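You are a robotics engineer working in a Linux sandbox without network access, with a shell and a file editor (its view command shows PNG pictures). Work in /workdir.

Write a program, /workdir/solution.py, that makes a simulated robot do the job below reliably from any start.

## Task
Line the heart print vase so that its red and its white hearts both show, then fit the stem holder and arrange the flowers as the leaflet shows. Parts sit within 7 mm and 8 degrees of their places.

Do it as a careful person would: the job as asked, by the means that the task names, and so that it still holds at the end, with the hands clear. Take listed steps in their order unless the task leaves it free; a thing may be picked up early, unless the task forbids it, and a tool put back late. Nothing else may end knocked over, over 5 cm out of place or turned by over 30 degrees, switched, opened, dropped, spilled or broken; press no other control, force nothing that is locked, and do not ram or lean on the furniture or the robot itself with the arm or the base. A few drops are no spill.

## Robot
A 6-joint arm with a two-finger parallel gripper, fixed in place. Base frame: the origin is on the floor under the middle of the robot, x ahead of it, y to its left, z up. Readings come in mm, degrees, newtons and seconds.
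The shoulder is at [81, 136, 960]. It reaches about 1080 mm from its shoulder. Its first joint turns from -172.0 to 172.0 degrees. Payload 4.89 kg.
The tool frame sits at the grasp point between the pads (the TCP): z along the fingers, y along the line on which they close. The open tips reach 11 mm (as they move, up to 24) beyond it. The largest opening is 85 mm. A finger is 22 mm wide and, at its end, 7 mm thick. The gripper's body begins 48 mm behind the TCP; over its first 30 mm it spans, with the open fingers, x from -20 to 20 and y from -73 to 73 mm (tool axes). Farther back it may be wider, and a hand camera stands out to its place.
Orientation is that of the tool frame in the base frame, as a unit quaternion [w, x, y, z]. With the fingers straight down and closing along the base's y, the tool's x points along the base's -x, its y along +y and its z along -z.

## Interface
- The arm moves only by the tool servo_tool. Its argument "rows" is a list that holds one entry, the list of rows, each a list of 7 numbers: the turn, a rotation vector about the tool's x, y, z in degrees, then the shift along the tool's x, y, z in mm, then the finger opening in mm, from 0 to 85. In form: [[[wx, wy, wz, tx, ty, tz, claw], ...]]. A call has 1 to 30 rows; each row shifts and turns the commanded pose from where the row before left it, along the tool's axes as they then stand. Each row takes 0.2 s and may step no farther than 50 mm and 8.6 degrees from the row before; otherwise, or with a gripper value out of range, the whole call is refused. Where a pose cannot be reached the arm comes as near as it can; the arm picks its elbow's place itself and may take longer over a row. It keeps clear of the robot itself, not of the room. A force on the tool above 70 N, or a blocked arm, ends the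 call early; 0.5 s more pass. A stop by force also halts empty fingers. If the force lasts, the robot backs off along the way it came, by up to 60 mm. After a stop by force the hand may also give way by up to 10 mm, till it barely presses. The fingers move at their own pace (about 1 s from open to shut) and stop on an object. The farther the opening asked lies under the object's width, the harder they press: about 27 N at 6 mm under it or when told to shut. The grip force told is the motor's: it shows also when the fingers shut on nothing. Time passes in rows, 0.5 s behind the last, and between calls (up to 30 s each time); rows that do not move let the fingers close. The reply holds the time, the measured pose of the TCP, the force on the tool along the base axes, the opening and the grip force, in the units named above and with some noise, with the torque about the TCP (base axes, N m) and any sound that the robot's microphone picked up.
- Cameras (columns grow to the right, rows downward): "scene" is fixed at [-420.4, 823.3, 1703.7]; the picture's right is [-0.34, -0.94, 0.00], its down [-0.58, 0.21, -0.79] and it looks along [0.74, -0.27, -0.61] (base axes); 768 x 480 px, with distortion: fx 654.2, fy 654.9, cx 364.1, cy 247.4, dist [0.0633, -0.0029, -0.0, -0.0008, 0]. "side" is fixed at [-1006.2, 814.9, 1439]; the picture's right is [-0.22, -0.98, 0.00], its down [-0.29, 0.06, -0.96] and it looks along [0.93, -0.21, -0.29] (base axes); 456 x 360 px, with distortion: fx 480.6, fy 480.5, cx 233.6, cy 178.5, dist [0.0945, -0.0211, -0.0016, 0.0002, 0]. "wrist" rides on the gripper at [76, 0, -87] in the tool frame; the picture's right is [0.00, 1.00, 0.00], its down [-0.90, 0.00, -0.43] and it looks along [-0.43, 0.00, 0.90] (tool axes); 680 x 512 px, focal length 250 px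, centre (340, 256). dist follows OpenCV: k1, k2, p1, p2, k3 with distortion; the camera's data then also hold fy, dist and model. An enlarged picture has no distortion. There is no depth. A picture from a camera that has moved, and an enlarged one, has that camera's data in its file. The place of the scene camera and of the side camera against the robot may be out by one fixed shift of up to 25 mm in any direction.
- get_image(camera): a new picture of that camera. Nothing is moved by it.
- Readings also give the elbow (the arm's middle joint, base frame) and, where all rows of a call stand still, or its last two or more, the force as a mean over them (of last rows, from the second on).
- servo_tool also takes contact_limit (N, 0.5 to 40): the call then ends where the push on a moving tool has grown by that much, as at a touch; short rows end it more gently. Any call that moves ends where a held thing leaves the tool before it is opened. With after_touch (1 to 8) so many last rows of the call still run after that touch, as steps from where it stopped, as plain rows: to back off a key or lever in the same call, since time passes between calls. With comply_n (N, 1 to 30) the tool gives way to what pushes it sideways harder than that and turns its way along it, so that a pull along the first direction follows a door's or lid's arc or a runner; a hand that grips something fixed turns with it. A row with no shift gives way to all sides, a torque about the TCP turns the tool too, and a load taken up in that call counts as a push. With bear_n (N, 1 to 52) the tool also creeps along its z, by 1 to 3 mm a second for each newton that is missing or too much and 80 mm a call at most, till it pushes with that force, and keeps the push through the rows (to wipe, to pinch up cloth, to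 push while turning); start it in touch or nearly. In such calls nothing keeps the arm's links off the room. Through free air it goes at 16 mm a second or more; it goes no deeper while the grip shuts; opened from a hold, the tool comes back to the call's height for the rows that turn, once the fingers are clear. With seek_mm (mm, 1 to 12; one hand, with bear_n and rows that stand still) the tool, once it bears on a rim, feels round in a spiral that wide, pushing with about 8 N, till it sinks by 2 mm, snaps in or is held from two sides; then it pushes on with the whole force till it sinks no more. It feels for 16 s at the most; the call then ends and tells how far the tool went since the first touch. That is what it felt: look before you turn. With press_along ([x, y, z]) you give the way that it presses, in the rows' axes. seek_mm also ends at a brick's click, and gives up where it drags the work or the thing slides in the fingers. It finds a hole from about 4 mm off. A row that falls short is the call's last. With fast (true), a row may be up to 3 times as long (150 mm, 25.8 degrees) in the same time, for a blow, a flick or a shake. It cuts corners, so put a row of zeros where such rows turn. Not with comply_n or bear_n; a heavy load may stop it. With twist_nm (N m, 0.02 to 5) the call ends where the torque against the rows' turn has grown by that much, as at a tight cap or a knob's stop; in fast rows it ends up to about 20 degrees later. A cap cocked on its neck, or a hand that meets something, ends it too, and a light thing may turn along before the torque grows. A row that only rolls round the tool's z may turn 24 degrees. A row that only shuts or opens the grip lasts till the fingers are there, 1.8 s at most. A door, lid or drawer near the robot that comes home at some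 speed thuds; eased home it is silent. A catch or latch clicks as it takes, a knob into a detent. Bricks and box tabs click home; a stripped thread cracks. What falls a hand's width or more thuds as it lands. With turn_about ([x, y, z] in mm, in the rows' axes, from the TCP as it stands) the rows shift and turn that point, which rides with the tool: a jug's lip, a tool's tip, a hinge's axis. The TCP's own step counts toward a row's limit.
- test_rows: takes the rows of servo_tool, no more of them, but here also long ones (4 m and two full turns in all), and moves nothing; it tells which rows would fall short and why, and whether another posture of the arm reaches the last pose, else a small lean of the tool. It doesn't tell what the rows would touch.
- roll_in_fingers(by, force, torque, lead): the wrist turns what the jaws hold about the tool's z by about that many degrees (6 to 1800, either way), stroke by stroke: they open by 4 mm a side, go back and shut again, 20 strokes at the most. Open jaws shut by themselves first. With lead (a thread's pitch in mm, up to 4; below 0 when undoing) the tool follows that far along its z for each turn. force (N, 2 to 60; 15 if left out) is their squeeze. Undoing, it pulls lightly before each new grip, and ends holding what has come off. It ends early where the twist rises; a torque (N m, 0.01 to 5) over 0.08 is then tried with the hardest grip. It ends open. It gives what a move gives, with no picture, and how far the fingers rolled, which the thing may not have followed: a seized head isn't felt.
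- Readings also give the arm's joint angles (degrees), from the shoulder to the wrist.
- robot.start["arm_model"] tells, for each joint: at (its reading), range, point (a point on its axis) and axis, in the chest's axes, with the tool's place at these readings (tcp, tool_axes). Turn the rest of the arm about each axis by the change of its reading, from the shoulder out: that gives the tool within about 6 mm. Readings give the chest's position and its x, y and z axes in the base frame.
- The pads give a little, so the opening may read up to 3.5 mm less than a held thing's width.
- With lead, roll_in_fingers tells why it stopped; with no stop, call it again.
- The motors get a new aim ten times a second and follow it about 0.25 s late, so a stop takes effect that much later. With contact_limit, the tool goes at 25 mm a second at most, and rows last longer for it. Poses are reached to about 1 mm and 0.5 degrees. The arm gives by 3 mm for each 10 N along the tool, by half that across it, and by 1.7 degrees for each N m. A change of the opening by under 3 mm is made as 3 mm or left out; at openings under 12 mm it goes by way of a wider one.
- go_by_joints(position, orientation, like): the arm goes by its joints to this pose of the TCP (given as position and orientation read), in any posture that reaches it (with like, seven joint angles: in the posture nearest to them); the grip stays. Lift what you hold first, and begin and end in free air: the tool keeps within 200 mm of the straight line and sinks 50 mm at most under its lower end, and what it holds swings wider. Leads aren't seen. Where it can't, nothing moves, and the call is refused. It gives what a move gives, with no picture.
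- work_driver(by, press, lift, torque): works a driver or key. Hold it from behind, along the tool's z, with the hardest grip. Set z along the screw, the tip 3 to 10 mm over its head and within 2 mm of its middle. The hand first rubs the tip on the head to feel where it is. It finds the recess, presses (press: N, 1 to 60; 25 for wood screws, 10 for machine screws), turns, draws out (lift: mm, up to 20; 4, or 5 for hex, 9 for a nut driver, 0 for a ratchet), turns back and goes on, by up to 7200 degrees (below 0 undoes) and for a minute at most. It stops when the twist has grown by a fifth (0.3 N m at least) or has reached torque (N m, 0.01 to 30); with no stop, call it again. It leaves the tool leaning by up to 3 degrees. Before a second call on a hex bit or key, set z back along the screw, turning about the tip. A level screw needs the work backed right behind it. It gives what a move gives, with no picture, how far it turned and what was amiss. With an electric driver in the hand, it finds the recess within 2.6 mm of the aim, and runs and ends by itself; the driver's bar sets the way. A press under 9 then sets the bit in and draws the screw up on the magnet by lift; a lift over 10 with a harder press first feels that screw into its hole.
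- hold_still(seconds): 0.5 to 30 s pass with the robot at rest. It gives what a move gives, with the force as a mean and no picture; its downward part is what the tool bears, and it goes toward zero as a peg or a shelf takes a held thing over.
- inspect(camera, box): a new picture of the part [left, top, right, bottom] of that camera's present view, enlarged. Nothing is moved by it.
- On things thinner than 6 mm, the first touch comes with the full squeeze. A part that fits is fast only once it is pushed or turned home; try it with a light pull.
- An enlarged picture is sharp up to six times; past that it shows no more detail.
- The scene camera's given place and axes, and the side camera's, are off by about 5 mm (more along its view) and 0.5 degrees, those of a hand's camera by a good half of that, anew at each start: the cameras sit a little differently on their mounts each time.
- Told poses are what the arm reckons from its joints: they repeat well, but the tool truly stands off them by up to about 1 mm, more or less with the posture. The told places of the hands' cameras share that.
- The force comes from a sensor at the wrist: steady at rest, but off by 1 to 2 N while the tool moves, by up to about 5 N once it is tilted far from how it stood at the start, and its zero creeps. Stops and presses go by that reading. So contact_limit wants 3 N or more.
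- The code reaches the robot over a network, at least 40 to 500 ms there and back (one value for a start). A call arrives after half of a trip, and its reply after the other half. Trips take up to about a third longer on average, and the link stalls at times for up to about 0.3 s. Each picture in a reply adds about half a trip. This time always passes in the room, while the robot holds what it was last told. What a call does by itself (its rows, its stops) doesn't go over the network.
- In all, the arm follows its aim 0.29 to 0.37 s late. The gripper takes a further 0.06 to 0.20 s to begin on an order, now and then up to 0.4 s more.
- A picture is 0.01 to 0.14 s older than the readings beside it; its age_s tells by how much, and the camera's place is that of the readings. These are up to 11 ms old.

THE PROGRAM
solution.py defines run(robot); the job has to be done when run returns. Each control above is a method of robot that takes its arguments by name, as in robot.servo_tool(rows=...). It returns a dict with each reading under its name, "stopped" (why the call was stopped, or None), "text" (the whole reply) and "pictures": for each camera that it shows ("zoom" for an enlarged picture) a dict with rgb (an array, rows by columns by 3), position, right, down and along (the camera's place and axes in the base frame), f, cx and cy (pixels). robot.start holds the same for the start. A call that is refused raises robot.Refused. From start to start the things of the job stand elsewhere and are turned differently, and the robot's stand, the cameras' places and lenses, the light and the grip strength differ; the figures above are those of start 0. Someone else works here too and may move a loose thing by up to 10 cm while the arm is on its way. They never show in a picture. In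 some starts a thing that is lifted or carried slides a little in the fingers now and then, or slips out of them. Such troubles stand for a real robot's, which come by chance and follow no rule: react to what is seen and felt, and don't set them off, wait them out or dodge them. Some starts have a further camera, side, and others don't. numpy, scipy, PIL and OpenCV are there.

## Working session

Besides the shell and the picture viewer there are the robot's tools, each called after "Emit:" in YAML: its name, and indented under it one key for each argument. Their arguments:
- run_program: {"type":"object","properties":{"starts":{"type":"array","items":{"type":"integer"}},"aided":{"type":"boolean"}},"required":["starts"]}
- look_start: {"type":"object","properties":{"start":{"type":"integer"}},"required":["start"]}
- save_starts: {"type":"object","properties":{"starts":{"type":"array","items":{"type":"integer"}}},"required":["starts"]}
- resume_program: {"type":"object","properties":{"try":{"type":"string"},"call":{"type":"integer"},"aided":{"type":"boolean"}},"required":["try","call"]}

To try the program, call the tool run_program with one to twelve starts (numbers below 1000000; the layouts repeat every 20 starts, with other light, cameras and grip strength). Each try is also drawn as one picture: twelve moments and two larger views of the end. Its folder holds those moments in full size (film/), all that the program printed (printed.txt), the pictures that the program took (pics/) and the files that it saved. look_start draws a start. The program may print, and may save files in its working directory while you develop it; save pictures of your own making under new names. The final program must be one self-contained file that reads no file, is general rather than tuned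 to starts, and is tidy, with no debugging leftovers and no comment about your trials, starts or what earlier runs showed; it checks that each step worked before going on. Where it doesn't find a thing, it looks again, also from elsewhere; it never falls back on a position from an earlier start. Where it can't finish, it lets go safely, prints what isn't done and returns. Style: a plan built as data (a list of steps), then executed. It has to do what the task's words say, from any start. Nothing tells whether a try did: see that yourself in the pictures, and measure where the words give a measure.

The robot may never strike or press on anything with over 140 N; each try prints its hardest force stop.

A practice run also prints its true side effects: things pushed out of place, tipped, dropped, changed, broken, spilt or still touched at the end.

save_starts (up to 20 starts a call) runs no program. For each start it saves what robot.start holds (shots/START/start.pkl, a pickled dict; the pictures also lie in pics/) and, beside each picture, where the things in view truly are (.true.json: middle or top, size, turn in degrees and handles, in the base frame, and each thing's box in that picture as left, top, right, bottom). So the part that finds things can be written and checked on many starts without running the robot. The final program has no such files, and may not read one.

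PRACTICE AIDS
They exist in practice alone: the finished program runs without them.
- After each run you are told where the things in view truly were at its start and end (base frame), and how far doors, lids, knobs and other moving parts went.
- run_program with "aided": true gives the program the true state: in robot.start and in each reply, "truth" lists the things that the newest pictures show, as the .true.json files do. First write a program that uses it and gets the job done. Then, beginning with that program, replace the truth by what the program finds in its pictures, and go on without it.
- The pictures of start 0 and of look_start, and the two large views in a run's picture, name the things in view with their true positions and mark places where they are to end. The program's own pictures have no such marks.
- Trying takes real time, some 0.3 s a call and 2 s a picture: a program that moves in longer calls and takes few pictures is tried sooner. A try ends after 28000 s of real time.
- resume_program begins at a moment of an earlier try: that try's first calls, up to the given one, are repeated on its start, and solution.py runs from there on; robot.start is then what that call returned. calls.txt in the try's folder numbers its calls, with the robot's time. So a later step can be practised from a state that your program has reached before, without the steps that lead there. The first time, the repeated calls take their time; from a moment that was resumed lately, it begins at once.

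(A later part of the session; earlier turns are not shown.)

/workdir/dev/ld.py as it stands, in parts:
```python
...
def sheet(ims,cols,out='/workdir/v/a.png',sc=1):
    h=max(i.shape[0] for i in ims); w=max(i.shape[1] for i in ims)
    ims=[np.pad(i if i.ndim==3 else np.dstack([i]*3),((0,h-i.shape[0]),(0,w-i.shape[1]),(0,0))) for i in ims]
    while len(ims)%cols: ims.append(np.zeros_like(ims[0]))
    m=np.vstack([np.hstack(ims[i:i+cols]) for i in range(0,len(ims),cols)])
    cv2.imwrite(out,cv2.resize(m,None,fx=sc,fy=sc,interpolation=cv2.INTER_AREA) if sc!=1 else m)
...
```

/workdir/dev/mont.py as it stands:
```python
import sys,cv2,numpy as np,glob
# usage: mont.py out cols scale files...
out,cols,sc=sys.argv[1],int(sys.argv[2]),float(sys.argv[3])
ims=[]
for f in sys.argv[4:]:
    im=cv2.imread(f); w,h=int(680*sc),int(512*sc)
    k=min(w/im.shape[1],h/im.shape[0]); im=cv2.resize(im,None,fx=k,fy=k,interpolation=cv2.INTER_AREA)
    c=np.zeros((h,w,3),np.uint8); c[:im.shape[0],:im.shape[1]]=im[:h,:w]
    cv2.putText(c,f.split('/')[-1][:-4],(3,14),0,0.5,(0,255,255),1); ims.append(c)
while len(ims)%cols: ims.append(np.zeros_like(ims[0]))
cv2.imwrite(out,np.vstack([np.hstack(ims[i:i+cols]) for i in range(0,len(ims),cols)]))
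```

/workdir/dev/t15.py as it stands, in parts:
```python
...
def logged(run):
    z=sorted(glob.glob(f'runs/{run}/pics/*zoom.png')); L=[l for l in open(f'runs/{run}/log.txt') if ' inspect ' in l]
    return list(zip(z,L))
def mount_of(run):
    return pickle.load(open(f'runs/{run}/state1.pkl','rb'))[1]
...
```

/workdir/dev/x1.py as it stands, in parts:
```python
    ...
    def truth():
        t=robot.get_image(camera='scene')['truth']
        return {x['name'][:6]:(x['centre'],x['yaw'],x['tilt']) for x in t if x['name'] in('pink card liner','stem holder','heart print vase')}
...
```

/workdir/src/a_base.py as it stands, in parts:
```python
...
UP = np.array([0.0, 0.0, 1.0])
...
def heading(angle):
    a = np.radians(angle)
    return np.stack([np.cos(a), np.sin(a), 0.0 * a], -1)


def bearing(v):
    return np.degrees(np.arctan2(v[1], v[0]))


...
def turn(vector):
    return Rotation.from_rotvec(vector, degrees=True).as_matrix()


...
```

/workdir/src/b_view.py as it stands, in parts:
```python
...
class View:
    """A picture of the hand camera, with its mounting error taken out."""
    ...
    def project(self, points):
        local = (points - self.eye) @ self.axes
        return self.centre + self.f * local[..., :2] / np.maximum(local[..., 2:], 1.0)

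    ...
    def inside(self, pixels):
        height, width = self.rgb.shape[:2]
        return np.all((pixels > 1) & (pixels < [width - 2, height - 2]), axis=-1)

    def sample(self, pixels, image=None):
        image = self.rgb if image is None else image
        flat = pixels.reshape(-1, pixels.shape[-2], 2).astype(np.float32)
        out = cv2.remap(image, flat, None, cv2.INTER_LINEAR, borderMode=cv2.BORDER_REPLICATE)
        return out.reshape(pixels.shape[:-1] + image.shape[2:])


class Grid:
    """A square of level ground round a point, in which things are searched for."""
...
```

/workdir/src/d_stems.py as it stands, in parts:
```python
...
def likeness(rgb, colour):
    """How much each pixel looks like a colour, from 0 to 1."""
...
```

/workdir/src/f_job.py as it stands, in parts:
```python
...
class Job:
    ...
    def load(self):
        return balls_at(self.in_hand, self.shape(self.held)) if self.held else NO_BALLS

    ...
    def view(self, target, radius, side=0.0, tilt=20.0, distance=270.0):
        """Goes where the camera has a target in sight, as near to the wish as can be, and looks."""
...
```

View /workdir/v/a.png

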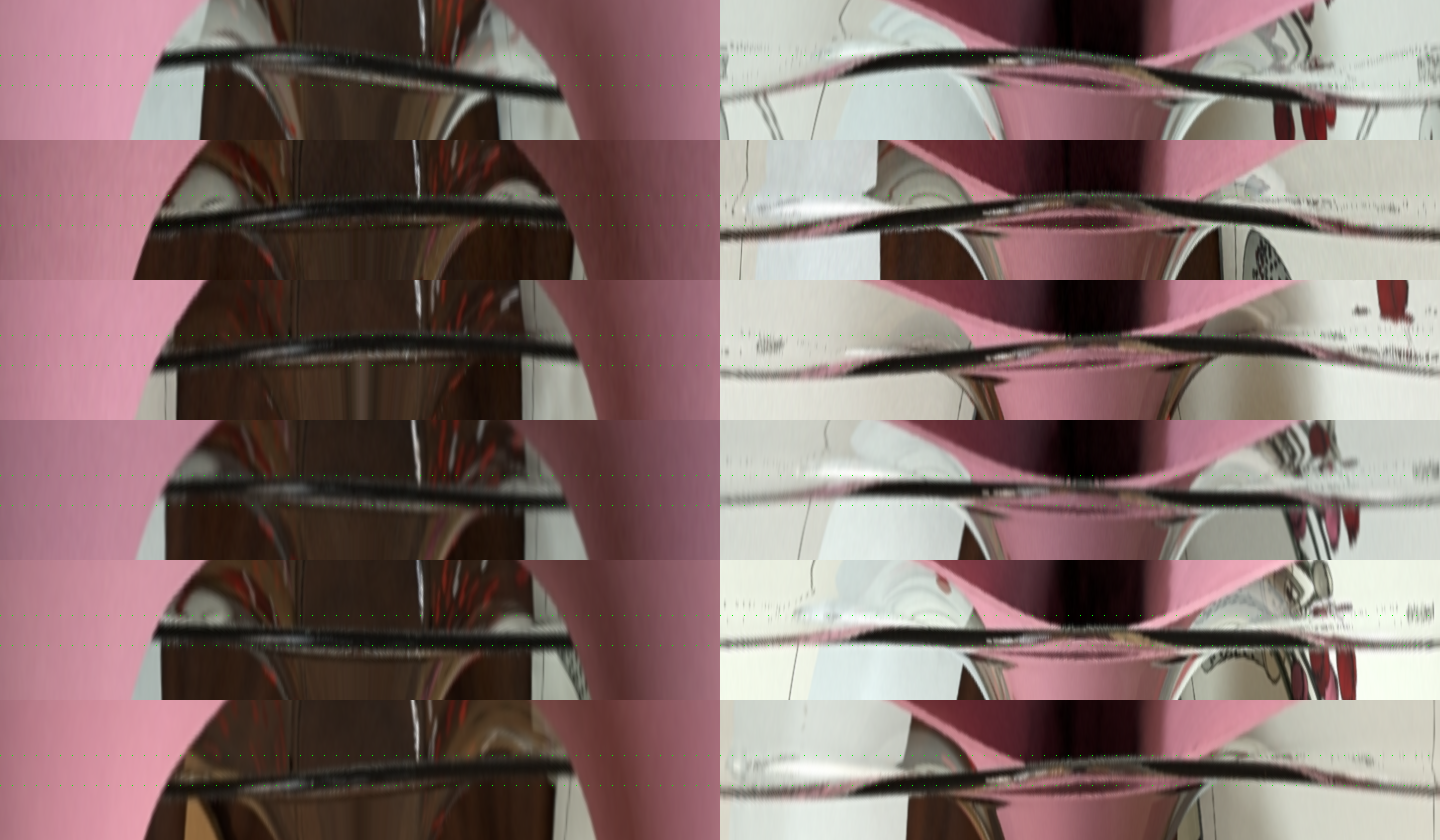

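```bash
cd /workdir && cat > dev/t17.py <<'P'
import sys; sys.path.insert(0,'dev')
from t15 import *
def centre(view,rim,R=41.3,w=1.5,half=85):
    grid=Grid(rim,5,.2); rays=heading(bearing(view.eye-rim)+np.arange(-half,half+1,3))
    grey=np.log(view.rgb.mean(2)+20)
    def along(r):
        u=view.project(grid.points[...,None,:]+rim[2]*UP+r*rays); return view.sample(u,grey),view.inside(u)
    (a,ia),(b,ib),(c,ic)=along(R-w),along(R),along(R+w)
    d=np.clip(np.minimum(a,c)-b,-.1,.4)+.25*np.clip(a+c-2*b,-.1,.8)
    sc=(d*ic).mean(-1); k=np.unravel_index(ndimage.gaussian_filter(sc,1).argmax(),sc.shape)
    return grid.points[k]+rim[2]*UP,sc[k]
if __name__=='__main__':
  for s in (3,4,6,7,9,10):
    run=f'020_start{s}'; m=mount_of(run); c=np.array(truth(s,'heart print vase')['centre'],float); c[2]=905.8
    out=[]; L=logged(run)
    B=turn(bearing(c)*UP)
    for f,l in [L[7]]+[x for x in L if 'see_held_part<' in x[1] or 'look<fit_holder' in x[1]]:
        v=View(load(f),m,None)
        best=max(((*centre(v,c,R),R) for R in np.arange(40.5,42.3,.2)),key=lambda x:x[1])
        p,sc=centre(v,c)
        out.append(f'{((p-c)@B)[:2].round(1)} {sc:.2f} R{best[2]:.1f} |')
    print(s,*out)
P
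python3 dev/t17.py
```

```text
3 [ 1.3 -1.6] 0.55 R41.9 | [ 1.1 -1.7] 0.46 R41.7 | [ 1.3 -1.6] 0.35 R42.1 | [ 0.9 -1.8] 0.26 R42.1 |
4 [0.4 0.1] 0.38 R41.1 | [0.5 0.3] 0.38 R41.9 | [-1.1  0.2] 0.33 R40.9 | [0.4 0.5] 0.23 R41.9 |
6 [1.1 0.6] 0.36 R41.7 | [1.3 0.3] 0.37 R41.3 | [0.9 0.8] 0.39 R41.3 | [1.2 0.4] 0.23 R41.1 |
7 [-0.5 -0.4] 0.37 R40.7 | [ 0.3 -0.8] 0.35 R41.5 | [ 0.2 -0.6] 0.39 R41.5 | [ 0.8 -0.4] 0.26 R40.9 |
9 [-0.6  0.1] 0.38 R40.9 | [-0.5 -0.7] 0.45 R41.9 | [-0.2 -0.1] 0.39 R41.5 | [-0.1  0.2] 0.27 R41.1 |
10 [-0.2  1. ] 0.37 R41.3 | [-0.1  0.9] 0.37 R41.5 | [0.3 0.7] 0.33 R42.1 | [0. 1.] 0.24 R41.9 |
```

```bash
cd /workdir && awk '/=== step 7/,0' runs/020_start4/log.txt | cut -c1-190 | head -40; echo; awk '/=== step 7/,/=== step 8/' runs/020_start7/log.txt | cut -c1-200 | head -75
```

```text
=== step 7 plant ['pink rosebud', 315] after call 176 wall 540s cpu 14s
       > route [ 504.  745. 1138.] [ 613.  513. 1106.] [653. 486. 942.] (0.7s)
177  343.5 travel<take_stem<plant             24 [653.9 486.2 942. ] F [ 1.  -0.7  0.2] g 45.6 0.1  
178        look<see_standing<take_stem        inspect [259, 132, 423, 256]
       > trace pink rosebud end[-0.6 -1.1 48.4] head[ -0.7  -1.3 123. ] seen=0.90 
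       > route [ 528.  433. 1055.] 
179  347.6 travel<view<find_stems             11 [ 527.8  433.4 1054.8] F [ 0.5 -0.4 -0.2] g 85.3 0.1  
180        look<view<find_stems               inspect [101, 67, 525, 386]
       > route [ 606.  362. 1055.] 
181  350.8 travel<view<find_stems             7 [ 606.   361.5 1054.2] F [ 0.3 -0.2  0. ] g 85.3 0.1  
182        look<view<find_stems               inspect [144, 59, 580, 388]
       > find_block [652.5 490.8 763. ] yaw -54 r0.90 p0.92 r0.99 r0.89 r0.94 (0.6s)
       > route [653. 486. 942.] 
183  354.3 travel<take_stem<plant             5 [652.3 485.9 941.3] F [ 0.5 -0.7  0.3] g 45.1 0.1  
184        look<see_standing<take_stem        inspect [256, 134, 420, 257]
       > trace pink rosebud end[-0.6 -1.1 47.9] head[ -1.   -1.7 123. ] seen=0.83 
       > route [ 528.  433. 1055.] 
185  358.3 travel<view<find_stems             11 [ 528.4  433.  1055.1] F [-0.2 -0.9  0. ] g 85.3 0.1  
186        look<view<find_stems               inspect [100, 67, 524, 386]
       > route [ 606.  362. 1055.] 
187  361.4 travel<view<find_stems             7 [ 606.3  361.9 1054.6] F [0.1 0.1 0.4] g 85.3 0.1  
188        look<view<find_stems               inspect [144, 58, 581, 388]
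       > find_block [652.5 490.8 763. ] yaw -54 r0.93 p0.91 r0.99 r0.85 r0.95 (0.6s)
       > route [653. 486. 942.] 
189  364.9 travel<take_stem<plant             5 [652.6 486.5 941.9] F [ 1.1 -1.2  0.2] g 45.1 0.2  
190        look<see_standing<take_stem        inspect [257, 133, 419, 256]
       > trace pink rosebud end[-0.5 -0.9 50.1] head[ -0.7  -1.3 123. ] seen=0.94 
       > route [ 528.  433. 1055.] 
191  368.9 travel<view<find_stems             11 [ 527.6  431.8 1054.3] F [ 0.8  0.  -0.3] g 85.3 0.0  
192        look<view<find_stems               inspect [100, 67, 524, 386]
       > route [ 606.  362. 1055.] 
193  372.1 travel<view<find_stems             7 [ 605.6  361.4 1054.6] F [0.5 0.  0.4] g 85.3 0.0  
194        look<view<find_stems               inspect [144, 60, 579, 387]
       > find_block [652.5 490.8 763. ] yaw -54 r0.95 p0.98 r0.99 r0.85 r0.95 (0.6s)
       > route [653. 486. 942.] 
195  375.7 travel<take_stem<plant             5 [652.8 486.4 940.2] F [ 0.9 -0.3  1. ] g 45.1 0.1  
196        look<see_standing<take_stem        inspect [257, 135, 421, 258]
       > trace pink rosebud end[-0.5 -0.9 49.6] head[ -0.7  -1.3 123. ] seen=0.98 

=== step 7 plant ['pink rosebud', 315] after call 141 wall 448s cpu 13s
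       > route [ 418.  741. 1146.] [629. 474. 945.] [642. 483. 942.] (0.6s)
142  228.8 travel<take_stem<plant             18 [640.7 482.7 941.1] F [ 0.4 -0.3  0.9] g 45.2 0.1  
143        look<see_standing<take_stem        inspect [254, 137, 415, 258]
       > trace pink rosebud end[-0.4 -0.9 51.1] head[ -0.8  -1.6 123. ] seen=0.99 
       > route [ 516.  429. 1054.] 
144  231.9 travel<view<find_stems             11 [ 516.2  429.3 1054.1] F [0.5 0.1 0.7] g 85.2 0.0  
145        look<view<find_stems               inspect [103, 73, 517, 385]
       > route [ 595.  359. 1054.] 
146  234.1 travel<view<find_stems             7 [ 594.5  358.6 1054.9] F [-0.3  0.2  0.9] g 85.2 0.1  
147        look<view<find_stems               inspect [147, 62, 575, 385]
       > find_block [641.  488.3 763. ] yaw -57 r0.72 p0.67 r0.97 r0.72 r0.95 (0.6s)
       > route [642. 483. 942.] 
148  236.6 travel<take_stem<plant             5 [641.3 483.6 940.4] F [ 0.8 -0.4  0.9] g 45.2 0.1  
149        look<see_standing<take_stem        inspect [255, 138, 416, 258]
       > trace pink rosebud end[-0.6 -1.1 47.9] head[ -0.8  -1.6 123. ] seen=0.94 
       > route [ 516.  429. 1054.] 
150  239.6 travel<view<find_stems             11 [ 515.7  428.5 1054.9] F [ 0.3 -0.3  0.8] g 85.2 0.0  
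151        look<view<find_stems               inspect [105, 75, 516, 384]
       > route [ 595.  359. 1054.] 
152  241.8 travel<view<find_stems             7 [ 595.1  358.6 1054.6] F [0.5 0.4 0.4] g 85.2 0.0  
153        look<view<find_stems               inspect [147, 62, 575, 385]
       > find_block [639.5 488.3 763. ] yaw -57 r0.71 p0.85 r0.91 r0.67 r0.94 (0.6s)
       > route [640. 483. 942.] 
154  244.3 travel<take_stem<plant             5 [639.1 483.8 940.5] F [0.5 0.1 0.7] g 45.2 0.2  
155        look<see_standing<take_stem        inspect [254, 137, 415, 258]
       > trace pink rosebud end[ 0.1  0.2 45.4] head[ -0.2  -0.4 123. ] seen=0.98 
156  245.3 settle<take_stem<plant             1 [639.4 490.5 942.3] F [ 0.5 -0.3  0.2] g 45.2 0.0  
157  246.2 settle<take_stem<plant             1 [638.5 491.  942.3] F [ 0.4 -0.3  0. ] g 45.2 0.1  
158  248.9 feel<take_stem<plant               10 [638.4 491.  896.8] F [0.7 0.3 0.4] g 45.2 0.0  
159        look<see_standing<take_stem        inspect [228, 168, 444, 330]
       > trace pink rosebud end[ 0.1  0.2 36.1] head[  0.   0. 123.] seen=0.99 
160  249.9 settle<take_stem<plant             1 [638.8 492.  896.8] F [0.7 0.1 1. ] g 45.2 0.1  
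161  252.5 grip<take_stem<plant               3 [638.2 491.5 897.4] F [0.7 0.1 2.8] g 24.0 11.9  
162  254.6 take_stem<plant                    7 [637.3 492.2 949.4] F [-0.1 -0.3  0.2] g 24.0 12.0  
       > take_stem pink rosebud 315 lean 25 (2.5s)
       > route [ 450.  536. 1054.] [ 395.  559. 1064.] 
163  258.0 travel<see_held_stem<plant         12 [ 394.6  558.5 1063.2] F [1.3 0.3 0.4] g 24.0 11.4  
164        look<see_held_stem<plant           inspect [281, 154, 395, 240]
       > trace pink rosebud end[ -0.1  -0.2 -18.6] head[ -0.1  -0.2 123. ] seen=1.00 
       > tip_seen [-6.4 -6.8 -1.3] 
       > see_held_stem in hand [ 60.6   0.2 119.6] axis [-28.4  -0.2 -49.8] | at [383.4 595.6 934.8] mid [391.3 579.4 999.9] true [([388.0, 575.0, 999.0], -106.0, 18, [928.0, 1070.0])] 
       > route [ 502.  608. 1065.] [ 540.  610. 1051.] 
165  259.9 travel<plant                       5 [ 541.1  609.9 1051.8] F [0.5 0.3 1.6] g 24.0 12.1  
166        look<plant                         inspect [277, 109, 446, 236]
       > trace pink rosebud end[ 0.2  0.4 -2. ] head[  0.1   0.2 123. ] seen=1.00 
       > tip_seen [ 0.5 -0.1 -0.1] 
       > fit holder_edges [528.5 686.8 911.6] d[-0.7  1.8  0.2] turn[ 0.1 -0.  -0.1] q=0.89 
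       > fit holder_edges [528.5 686.9 911.5] d[ 1.1 -0.3  0.1] turn[ 0.  -0.1 -0.9] q=0.89 
167  261.0 settle<plant                       1 [ 538.6  614.9 1042.3] F [0.9 0.1 1.6] g 24.0 11.7  
168  261.9 settle<plant                       1 [ 539.2  616.  1043.6] F [ 0.9 -0.9  1.2] g 24.0 11.6  
169  262.8 settle<plant                       1 [ 539.8  614.5 1042.3] F [1.1 0.5 1.2] g 24.0 11.4  
170  264.9 feel<plant                         7 [ 538.4  618.5 1028.5] F [0.9 0.6 2.2] g 24.0 11.6  
171  266.9 feel<plant                         11 [ 537.5  622.2 1017.3] F [0.8 0.3 1.1] g 24.0 11.3 stopped in row 7: the force on the tool changed by as much as was aske 
172  268.4 plant                              4 [ 540.   611.2 1051. ] F [ 1.3 -0.2  1.2] g 24.0 11.5  
       > route [ 475.  584. 1071.] [ 394.  559. 1063.] 
173  270.3 travel<see_held_stem<plant         5 [ 393.2  560.2 1062.2] F [ 1.5 -0.2  1. ] g 24.0 11.3  
174        look<see_held_stem<plant           inspect [276, 142, 402, 236]
       > trace pink rosebud end[-0.2 -0.4 -2.9] head[ -0.   0. 123.] seen=1.00 
       > tip_seen [-0.6  0.   0.1] 
       > see_held_stem in hand [ 61.    0.7 119.4] axis [-28.6  -0.4 -49.7] | at [388.6 605.3 936. ] mid [ 393.2  585.  1000.2] true [([389.0, 581.0, 999.0], -107.0, 21, [929.0, 1069.0])] 
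       > route [ 494.  610. 1064.] [ 539.  612. 1051.] 
175  272.2 travel<plant                       5 [ 539.5  612.5 1051.8] F [ 0.6 -0.5  1.7] g 24.0 11.3  
176        look<plant                         inspect [274, 106, 448, 236]
       > trace pink rosebud end[ 0.2  0.4 -2.2] head[ -2.2  -4.5 123. ] seen=1.00 
       > tip_seen [ 0.4 -0.4 -0. ] 
       > fit holder_edges [528.5 686.8 911.4] d[-0.1  0.   0. ] turn[ 0.  0. -0.] q=0.90 
       > fit holder_edges [528.5 686.8 911.4] d[0.9 0.2 0. ] turn[-0.  -0.  -0.2] q=0.90 
177  273.4 settle<plant                       1 [ 537.6  614.  1042.5] F [1.  0.3 1.9] g 24.0 12.2  
178  275.7 feel<plant                         8 [ 536.2  618.1 1029. ] F [ 0.9 -0.5  2.1] g 24.0 11.9  
179  277.6 feel<plant                         10 [ 536.2  622.1 1016.7] F [1.1 0.3 1.5] g 24.0 11.3 stopped in row 7: the force on the tool changed by as much as was aske 
180  279.2 plant                              4 [ 538.4  610.7 1050.7] F [ 1.2 -0.6  1.7] g 24.0 10.7  
       > route [ 474.  584. 1071.] [ 394.  559. 1063.] 
181  281.0 travel<see_held_stem<plant         5 [ 394.3  559.4 1063.9] F [ 1.1 -0.2  1.3] g 24.0 11.5  
182        look<see_held_stem<plant           inspect [277, 141, 402, 236]
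```

```bash
cd /workdir && cat > dev/t18.py <<'P'
import sys; sys.path.insert(0,'dev')
from t15 import *
ims=[]
for s,calls in ((4,(178,)),(7,(143,155,159))):
    run=f'020_start{s}'; m=mount_of(run)
    for f,l in logged(run):
        if int(l.split()[0]) in calls:
            v=View(load(f),m,None)
            ims+=[v.rgb[:,:,::-1].astype(np.uint8)[:330,170:510],(likeness(v.rgb,'green')*255).astype(np.uint8)[:330,170:510]]
            print(f,v.eye)
sheet(ims,4)
P
python3 dev/t18.py
```

```text
runs/020_start4/pics/214_zoom.png [666.3  381.24 987.88]
runs/020_start7/pics/171_zoom.png [653.95 374.96 990.29]
runs/020_start7/pics/184_zoom.png [651.96 375.87 989.7 ]
runs/020_start7/pics/188_zoom.png [650.39 382.84 945.26]
```

View /workdir/v/a.png

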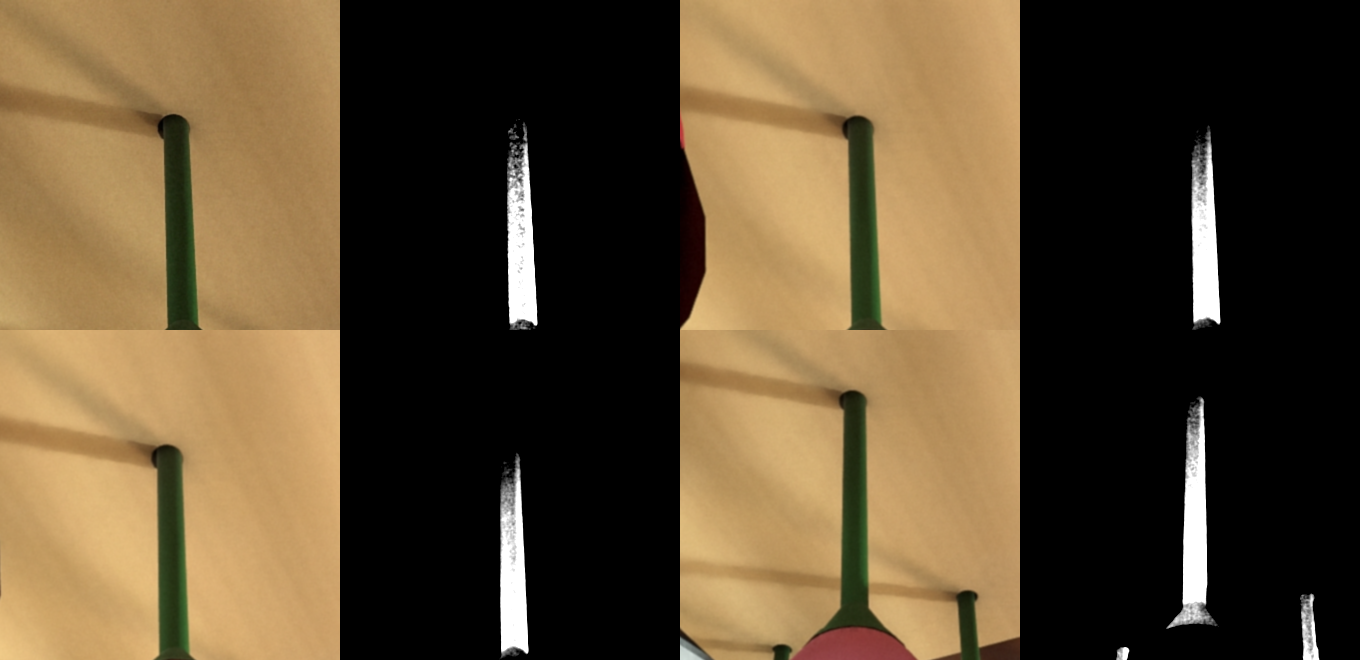

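```bash
cd /workdir && python3 - <<'P'
import re,glob,numpy as np
np.set_printoptions(precision=1,suppress=True)
for s in (3,4,6,7,10):
    out=[]
    for l in open(f'runs/020_start{s}/log.txt'):
        if l.startswith('=== step'): name=l.split("['")[1][:1] if "['" in l else ''
        if 'see_held_stem in hand' in l:
            v=[np.array([float(x) for x in re.split('[ ,]+',g.strip())]) for g in re.findall(r'\[([-\d. ,]+)\]',l)]
            if len(v)>4: out.append(f'{name}{v[3]-v[4]}')
    print(s,*out)
P
grep -n "take_stem<plant\|see_held" runs/020_start3/log.txt | grep inspect | head -8; python3 - <<'P'
import sys; sys.path.insert(0,'/workdir/dev')
import os; os.chdir('/workdir')
from t15 import *
fs=[f for f,l in logged('020_start3') if 'look<see_held_stem' in l or 'look<plant' in l]
import subprocess
subprocess.run(['python3','dev/mont.py','v/a.png','4','0.6']+[fs[i] for i in (0,1,2,3,6,7,10,11,14,15,16,17)])
P
```

```text
3 h[ 0.1 -1.2 -0.2] w[ 0.5  1.  -0.1] w[ 1.7 -0.2  0.6] p[ 1.3 -1.1 -0.1] p[ 1.9 -0.6  0.3] r[ 0.6 -0.6  0.7] r[ 1.7  1.9 -0.3] r[ 1.8 -0.4  0.7] r[ 0.8 -0.6  0.3]
4 h[-1.2  0.2  0.6] w[-0.9  1.5  0.7] w[-0.6  0.5  0.1] p[ 0.8  0.7 -0.1]
6 h[-1.3 -0.1  0. ] w[-0.1  0.9  0.6] w[-0.2  0.9 -0.5] p[-0.3  0.3 -0.3] p[-0.3  0.2  0.7] r[-1.3  0.2  0.2] r[ 0.1 -0.7 -2.7] r[-0.1  1.5  0.2] r[ 0.6  0.9 -0.8] r[ 0.3  0.  -0.2]
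7 h[-0.8 -0.5 -0.4] w[-0.2  0.5  0. ] w[ 0.2  1.3 -0.6] p[ 1.5 -0.5  0.3] p[3.3 4.4 0.9] p[4.2 4.  1.2] p[4.1 3.7 0.8] r[ 0.9  1.  -0.7] r[-1.5  1.6 -2.3] r[ 0.8  0.2 -0.7] r[-0.1  0.3 -0.3]
10 h[-2.2  0.3  0. ] w[-1.4  0.   0.5] w[-1.5  0.4 -0.1] p[-0.4  1.2 -0.2] p[-0.1  0.6  0.1] r[-1.6  0.2  0. ] r[-1.4  1.4 -0.1] r[-1.   0.2  0.4] r[-1.4  0.4 -0.3]
71: 28        look<see_held_part<line_vase       inspect [176, 102, 494, 341]
114: 51        look<see_held_part<fit_holder      inspect [234, 175, 438, 328]
152: 75        look<see_held_stem<plant           inspect [241, 91, 436, 238]
184: 95        look<see_held_stem<plant           inspect [225, 54, 443, 218]
218:115        look<see_held_stem<plant           inspect [271, 135, 403, 235]
250:133        look<see_held_stem<plant           inspect [243, 79, 434, 222]
283:152        look<see_held_stem<plant           inspect [280, 152, 396, 239]
315:170        look<see_held_stem<plant           inspect [242, 87, 432, 231]
```

View /workdir/v/a.png

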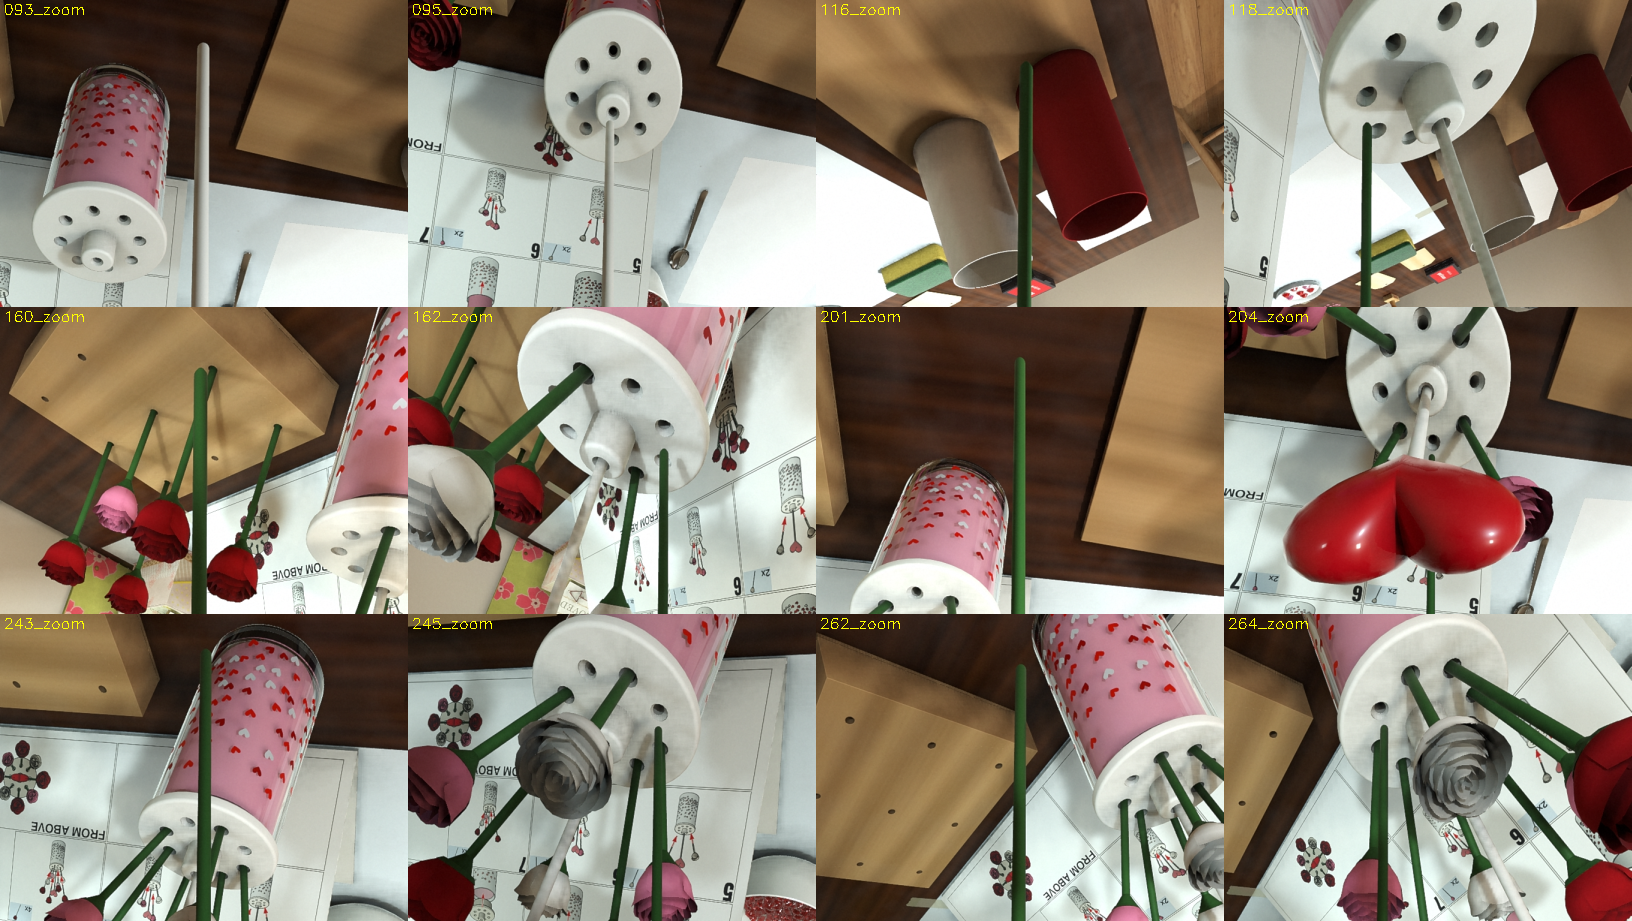

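```bash
cd /workdir && python3 - <<'P'
import sys; sys.path.insert(0,'dev')
from t13 import *
for n in range(20):
    v=truth(n,'heart print vase'); h=truth(n,'stem holder'); l=truth(n,'pink card liner'); k=truth(n,'heart pick')
    print(n,v['centre'],'b%.0f'%bearing(v['centre']),v['yaw'],'| holder',h['centre'],h['yaw'],'| liner',l['centre'],l['yaw'],'| heart',k['centre'],k['yaw'])
P
grep -h best_turn runs/020*/log.txt; python3 -c "
import json;print(json.load(open('/workdir/shots/3/pics/000_scene.true.json'))['things'][0])"
```

```text
0 [543.0, 657.0, 833.0] b50 38.0 | holder [341.0, 757.0, 796.0] -41.0 | liner [411.0, 837.0, 831.0] -41.0 | heart [683.0, 542.0, 864.0] -40.0
1 [535.0, 692.0, 833.0] b52 30.0 | holder [329.0, 743.0, 796.0] -45.0 | liner [404.0, 818.0, 831.0] -45.0 | heart [709.0, 531.0, 864.0] -60.0
2 [485.0, 710.0, 833.0] b56 29.0 | holder [325.0, 742.0, 796.0] -42.0 | liner [396.0, 821.0, 831.0] -42.0 | heart [707.0, 539.0, 864.0] -48.0
3 [560.0, 692.0, 833.0] b51 44.0 | holder [344.0, 719.0, 796.0] -49.0 | liner [424.0, 788.0, 831.0] -49.0 | heart [680.0, 545.0, 864.0] -46.0
4 [479.0, 668.0, 833.0] b54 56.0 | holder [309.0, 763.0, 796.0] -44.0 | liner [383.0, 839.0, 831.0] -44.0 | heart [704.0, 527.0, 864.0] -54.0
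5 [532.0, 653.0, 833.0] b51 39.0 | holder [350.0, 766.0, 796.0] -38.0 | liner [416.0, 849.0, 831.0] -38.0 | heart [703.0, 546.0, 864.0] -40.0
6 [537.0, 662.0, 833.0] b51 27.0 | holder [343.0, 752.0, 796.0] -33.0 | liner [401.0, 841.0, 831.0] -33.0 | heart [699.0, 535.0, 864.0] -44.0
7 [528.0, 686.0, 833.0] b52 50.0 | holder [322.0, 743.0, 796.0] -48.0 | liner [400.0, 814.0, 831.0] -48.0 | heart [694.0, 522.0, 864.0] -57.0
8 [554.0, 676.0, 833.0] b51 59.0 | holder [343.0, 716.0, 796.0] -48.0 | liner [421.0, 787.0, 831.0] -48.0 | heart [705.0, 533.0, 864.0] -52.0
9 [552.0, 660.0, 833.0] b50 51.0 | holder [308.0, 765.0, 796.0] -49.0 | liner [388.0, 834.0, 831.0] -49.0 | heart [697.0, 527.0, 864.0] -56.0
10 [481.0, 692.0, 833.0] b55 22.0 | holder [314.0, 737.0, 796.0] -49.0 | liner [394.0, 807.0, 831.0] -49.0 | heart [677.0, 539.0, 864.0] -31.0
11 [517.0, 645.0, 833.0] b51 43.0 | holder [337.0, 742.0, 796.0] -37.0 | liner [401.0, 827.0, 831.0] -37.0 | heart [675.0, 549.0, 864.0] -30.0
12 [499.0, 663.0, 833.0] b53 21.0 | holder [371.0, 729.0, 796.0] -36.0 | liner [433.0, 815.0, 831.0] -36.0 | heart [700.0, 546.0, 864.0] -37.0
13 [494.0, 669.0, 833.0] b54 51.0 | holder [287.0, 783.0, 796.0] -43.0 | liner [360.0, 860.0, 831.0] -43.0 | heart [695.0, 543.0, 864.0] -48.0
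14 [498.0, 699.0, 833.0] b55 32.0 | holder [322.0, 736.0, 796.0] -45.0 | liner [396.0, 812.0, 831.0] -45.0 | heart [709.0, 535.0, 864.0] -50.0
15 [528.0, 676.0, 833.0] b52 13.0 | holder [335.0, 737.0, 796.0] -41.0 | liner [404.0, 817.0, 831.0] -41.0 | heart [683.0, 544.0, 864.0] -44.0
16 [503.0, 707.0, 833.0] b55 46.0 | holder [347.0, 761.0, 796.0] -39.0 | liner [414.0, 843.0, 831.0] -39.0 | heart [689.0, 534.0, 864.0] -41.0
17 [479.0, 688.0, 833.0] b55 24.0 | holder [287.0, 785.0, 796.0] -58.0 | liner [377.0, 841.0, 831.0] -58.0 | heart [699.0, 544.0, 864.0] -50.0
18 [520.0, 639.0, 833.0] b51 44.0 | holder [333.0, 742.0, 796.0] -41.0 | liner [402.0, 822.0, 831.0] -41.0 | heart [693.0, 559.0, 864.0] -45.0
19 [503.0, 702.0, 833.0] b54 71.0 | holder [349.0, 762.0, 796.0] -44.0 | liner [422.0, 839.0, 831.0] -44.0 | heart [680.0, 538.0, 864.0] -42.0
       > best_turn yaw -35 (2.1s)
       > best_turn yaw -39 (2.1s)
       > best_turn yaw -36 (2.0s)
       > best_turn yaw -39 (2.1s)
       > best_turn yaw -38 (2.1s)
       > best_turn yaw -40 (2.1s)
{'name': 'heart print vase', 'centre': [560.0, 692.0, 833.0], 'size': [85.0, 85.0, 146.0], 'yaw': 44.0, 'tilt': 0, 'foot_top_z': [760.0, 905.0], 'box': [369, 172, 427, 271]}
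```

```bash
cd /workdir && awk '/=== step 3/,/=== step 4/' runs/020_start7/log.txt | cut -c1-220 | grep -v "route\|inspect"; for s in 3 4 6 10; do awk '/=== step 3/,/=== step 4/' runs/020_start$s/log.txt | grep "heart_edges\|see_held_stem in\|grip<take" | cut -c1-200; done; python3 - <<'P'
import sys; sys.path.insert(0,'/workdir/dev')
import os; os.chdir('/workdir')
from t15 import *
fs=[]
for s in (7,3):
    L=logged(f'020_start{s}'); k=[i for i,(f,l) in enumerate(L) if 'see_standing' in l][0]
    fs+=[L[k][0],L[-1][0]]
import subprocess
subprocess.run(['python3','dev/mont.py','v/a.png','2','0.8']+fs)
P
```

```text
=== step 3 plant ['heart pick', None] after call 62 wall 282s cpu 9s
 63  103.6 travel<view<find_stems             6 [ 521.1  431.  1054. ] F [ 0.3 -0.2  0.4] g 85.2 0.0  
 65  105.8 travel<view<find_stems             7 [ 599.3  360.  1054.1] F [0.9 0.6 0.6] g 85.2 0.0  
       > find_block [641.  488.3 763. ] yaw -57 w0.63 p0.88 w0.96 r0.35 p0.40 r0.96 r0.69 h1.00 r0.95 (0.8s)
 67  108.4 travel<take_stem<plant             6 [ 687.1  518.6 1004.8] F [-0.2  0.1  0.9] g 64.3 0.1  
       > fit heart_edges [694.9 519.8 964.3] d[ 1.9 -2.3  0.3] turn[-0.   0.3  4.2] q=0.83 
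 69  109.4 settle<take_stem<plant             1 [ 690.   516.5 1004.5] F [ 0.4 -1.2  1.1] g 64.3 0.1  
 70  112.1 feel<take_stem<plant               10 [689.4 516.6 959.2] F [0.9 1.  1.8] g 64.3 0.1  
 71  113.0 settle<take_stem<plant             1 [690.4 516.4 959.3] F [0.7 0.5 1.4] g 64.3 0.1  
 72  114.7 grip<take_stem<plant               3 [690.4 516.3 959.5] F [0.4 0.6 1.4] g 49.6 18.2  
 73  116.8 take_stem<plant                    7 [ 690.9  516.  1011.3] F [-0.1  0.7  0.1] g 49.6 19.0  
       > take_stem heart pick None lean 31 
 74  120.5 travel<see_held_stem<plant         12 [ 387.   599.6 1134.6] F [ 1.  -0.9  0.7] g 49.2 18.3  
       > trace heart pick end[-1.   0.  -1.9] head[ -0.2   0.  186. ] seen=1.00 
       > tip_seen [-0.6  1.   0. ] 
       > see_held_stem in hand [ 97.1   2.3 170.9] axis [-29.7  -0.6 -49. ] | at [388.6 606.4 938.1] mid [ 389.2  605.5 1038.6] true [([390.0, 606.0, 1039.0], -41.0, 1, [938.0, 1140.0])] (0.6s)
 76  122.3 travel<plant                       5 [ 527.1  682.9 1140.2] F [ 0.2 -0.7  0.9] g 49.2 17.5  
       > fit holder_edges [529.4 687.3 912.8] d[ 0.4 -0.2  1.4] turn[-0.   0.1  0.1] q=0.84 
       > fit holder_edges [529.4 687.3 912.8] d[ 0.6 -0.   1.4] turn[-0.   0.1  0.4] q=0.85 
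 78  123.4 settle<plant                       1 [ 527.   684.6 1133.7] F [ 0.7 -0.5  1.4] g 49.2 18.3  
 79  124.3 settle<plant                       1 [ 527.7  683.2 1134. ] F [0.7 1.1 1.8] g 49.2 17.1  
 80  126.6 feel<plant                         8 [ 527.6  683.4 1120.1] F [-0.3  0.4  1.4] g 49.2 18.1  
 81  129.8 feel<plant                         12 [ 527.8  683.4 1089.9] F [1.3 0.4 1.9] g 49.2 16.6 stopped in row 12: the force on the tool changed by as much as was ask 
 82  131.3 grip<let_go<plant                  3 [ 527.8  683.4 1089.9] F [1.2 0.1 1.1] g 60.8 0.0  
 83  132.6 let_go<plant                       3 [ 527.5  682.4 1135.1] F [ 0.7 -0.1  0.6] g 60.8 0.1  
=== step 4 plant ['white rosebud', 45] after call 83 wall 335s cpu 11s
       > fit heart_edges [679.9 542.6 965.4] d[ 0.8 -2.3  1.4] turn[-0.6  0.2 -2. ] q=0.80 
 72  121.2 grip<take_stem<plant               3 [675.5 539.1 959.6] F [-1.4  0.3  2.5] g 49.6 18.4  
       > see_held_stem in hand [ 95.7   0.7 171.9] axis [-29.3  -0.1 -49.2] | at [420.9 614.7 936.3] mid [ 420.1  613.8 1036.8] true [([420.0, 615.0, 1037.0], -32.0, 0, [936.0, 1138.0])] (0.6s)
       > fit heart_edges [705.  526.6 964. ] d[ 2.4 -0.7  0. ] turn[ 0.2 -0.  -0.4] q=0.86 
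107  198.7 grip<take_stem<plant               3 [700.2 522.7 959. ] F [0.3 0.1 0.1] g 49.6 19.6  
       > see_held_stem in hand [ 96.    1.6 171. ] axis [-29.6  -0.2 -49.1] | at [342.9 583.9 938.1] mid [ 342.8  584.2 1038.6] true [([344.0, 584.0, 1038.0], -32.0, 0, [938.0, 1139.0])] (0.6s)
       > fit heart_edges [697.8 534.8 964.4] d[ 1.2 -2.1  0.4] turn[-0.3 -0.  -2.7] q=0.84 
 74  125.0 grip<take_stem<plant               3 [694.6 531.5 960.3] F [-0.9  0.6  0.2] g 49.2 26.3  
       > see_held_stem in hand [ 79.    0.6 180.9] axis [-24.1   0.1 -52. ] | at [395.6 587.1 937.5] mid [ 395.7  586.9 1038. ] true [([397.0, 587.0, 1038.0], -28.0, 1, [937.0, 1139.0])] (0.6s)
       > fit heart_edges [677.7 538.3 964.8] d[ 2.7 -0.6  0.8] turn[-0.   0.3  2.9] q=0.86 
 74  108.2 grip<take_stem<plant               3 [675.2 532.7 959.5] F [-0.5  1.2  0.2] g 49.2 22.7  
       > see_held_stem in hand [ 95.7   1.2 171.7] axis [-29.4   0.1 -49.2] | at [343.1 601.6 937.5] mid [ 342.8  601.3 1038. ] true [([345.0, 601.0, 1038.0], -37.0, 0, [937.0, 1139.0])] (0.6s)
```

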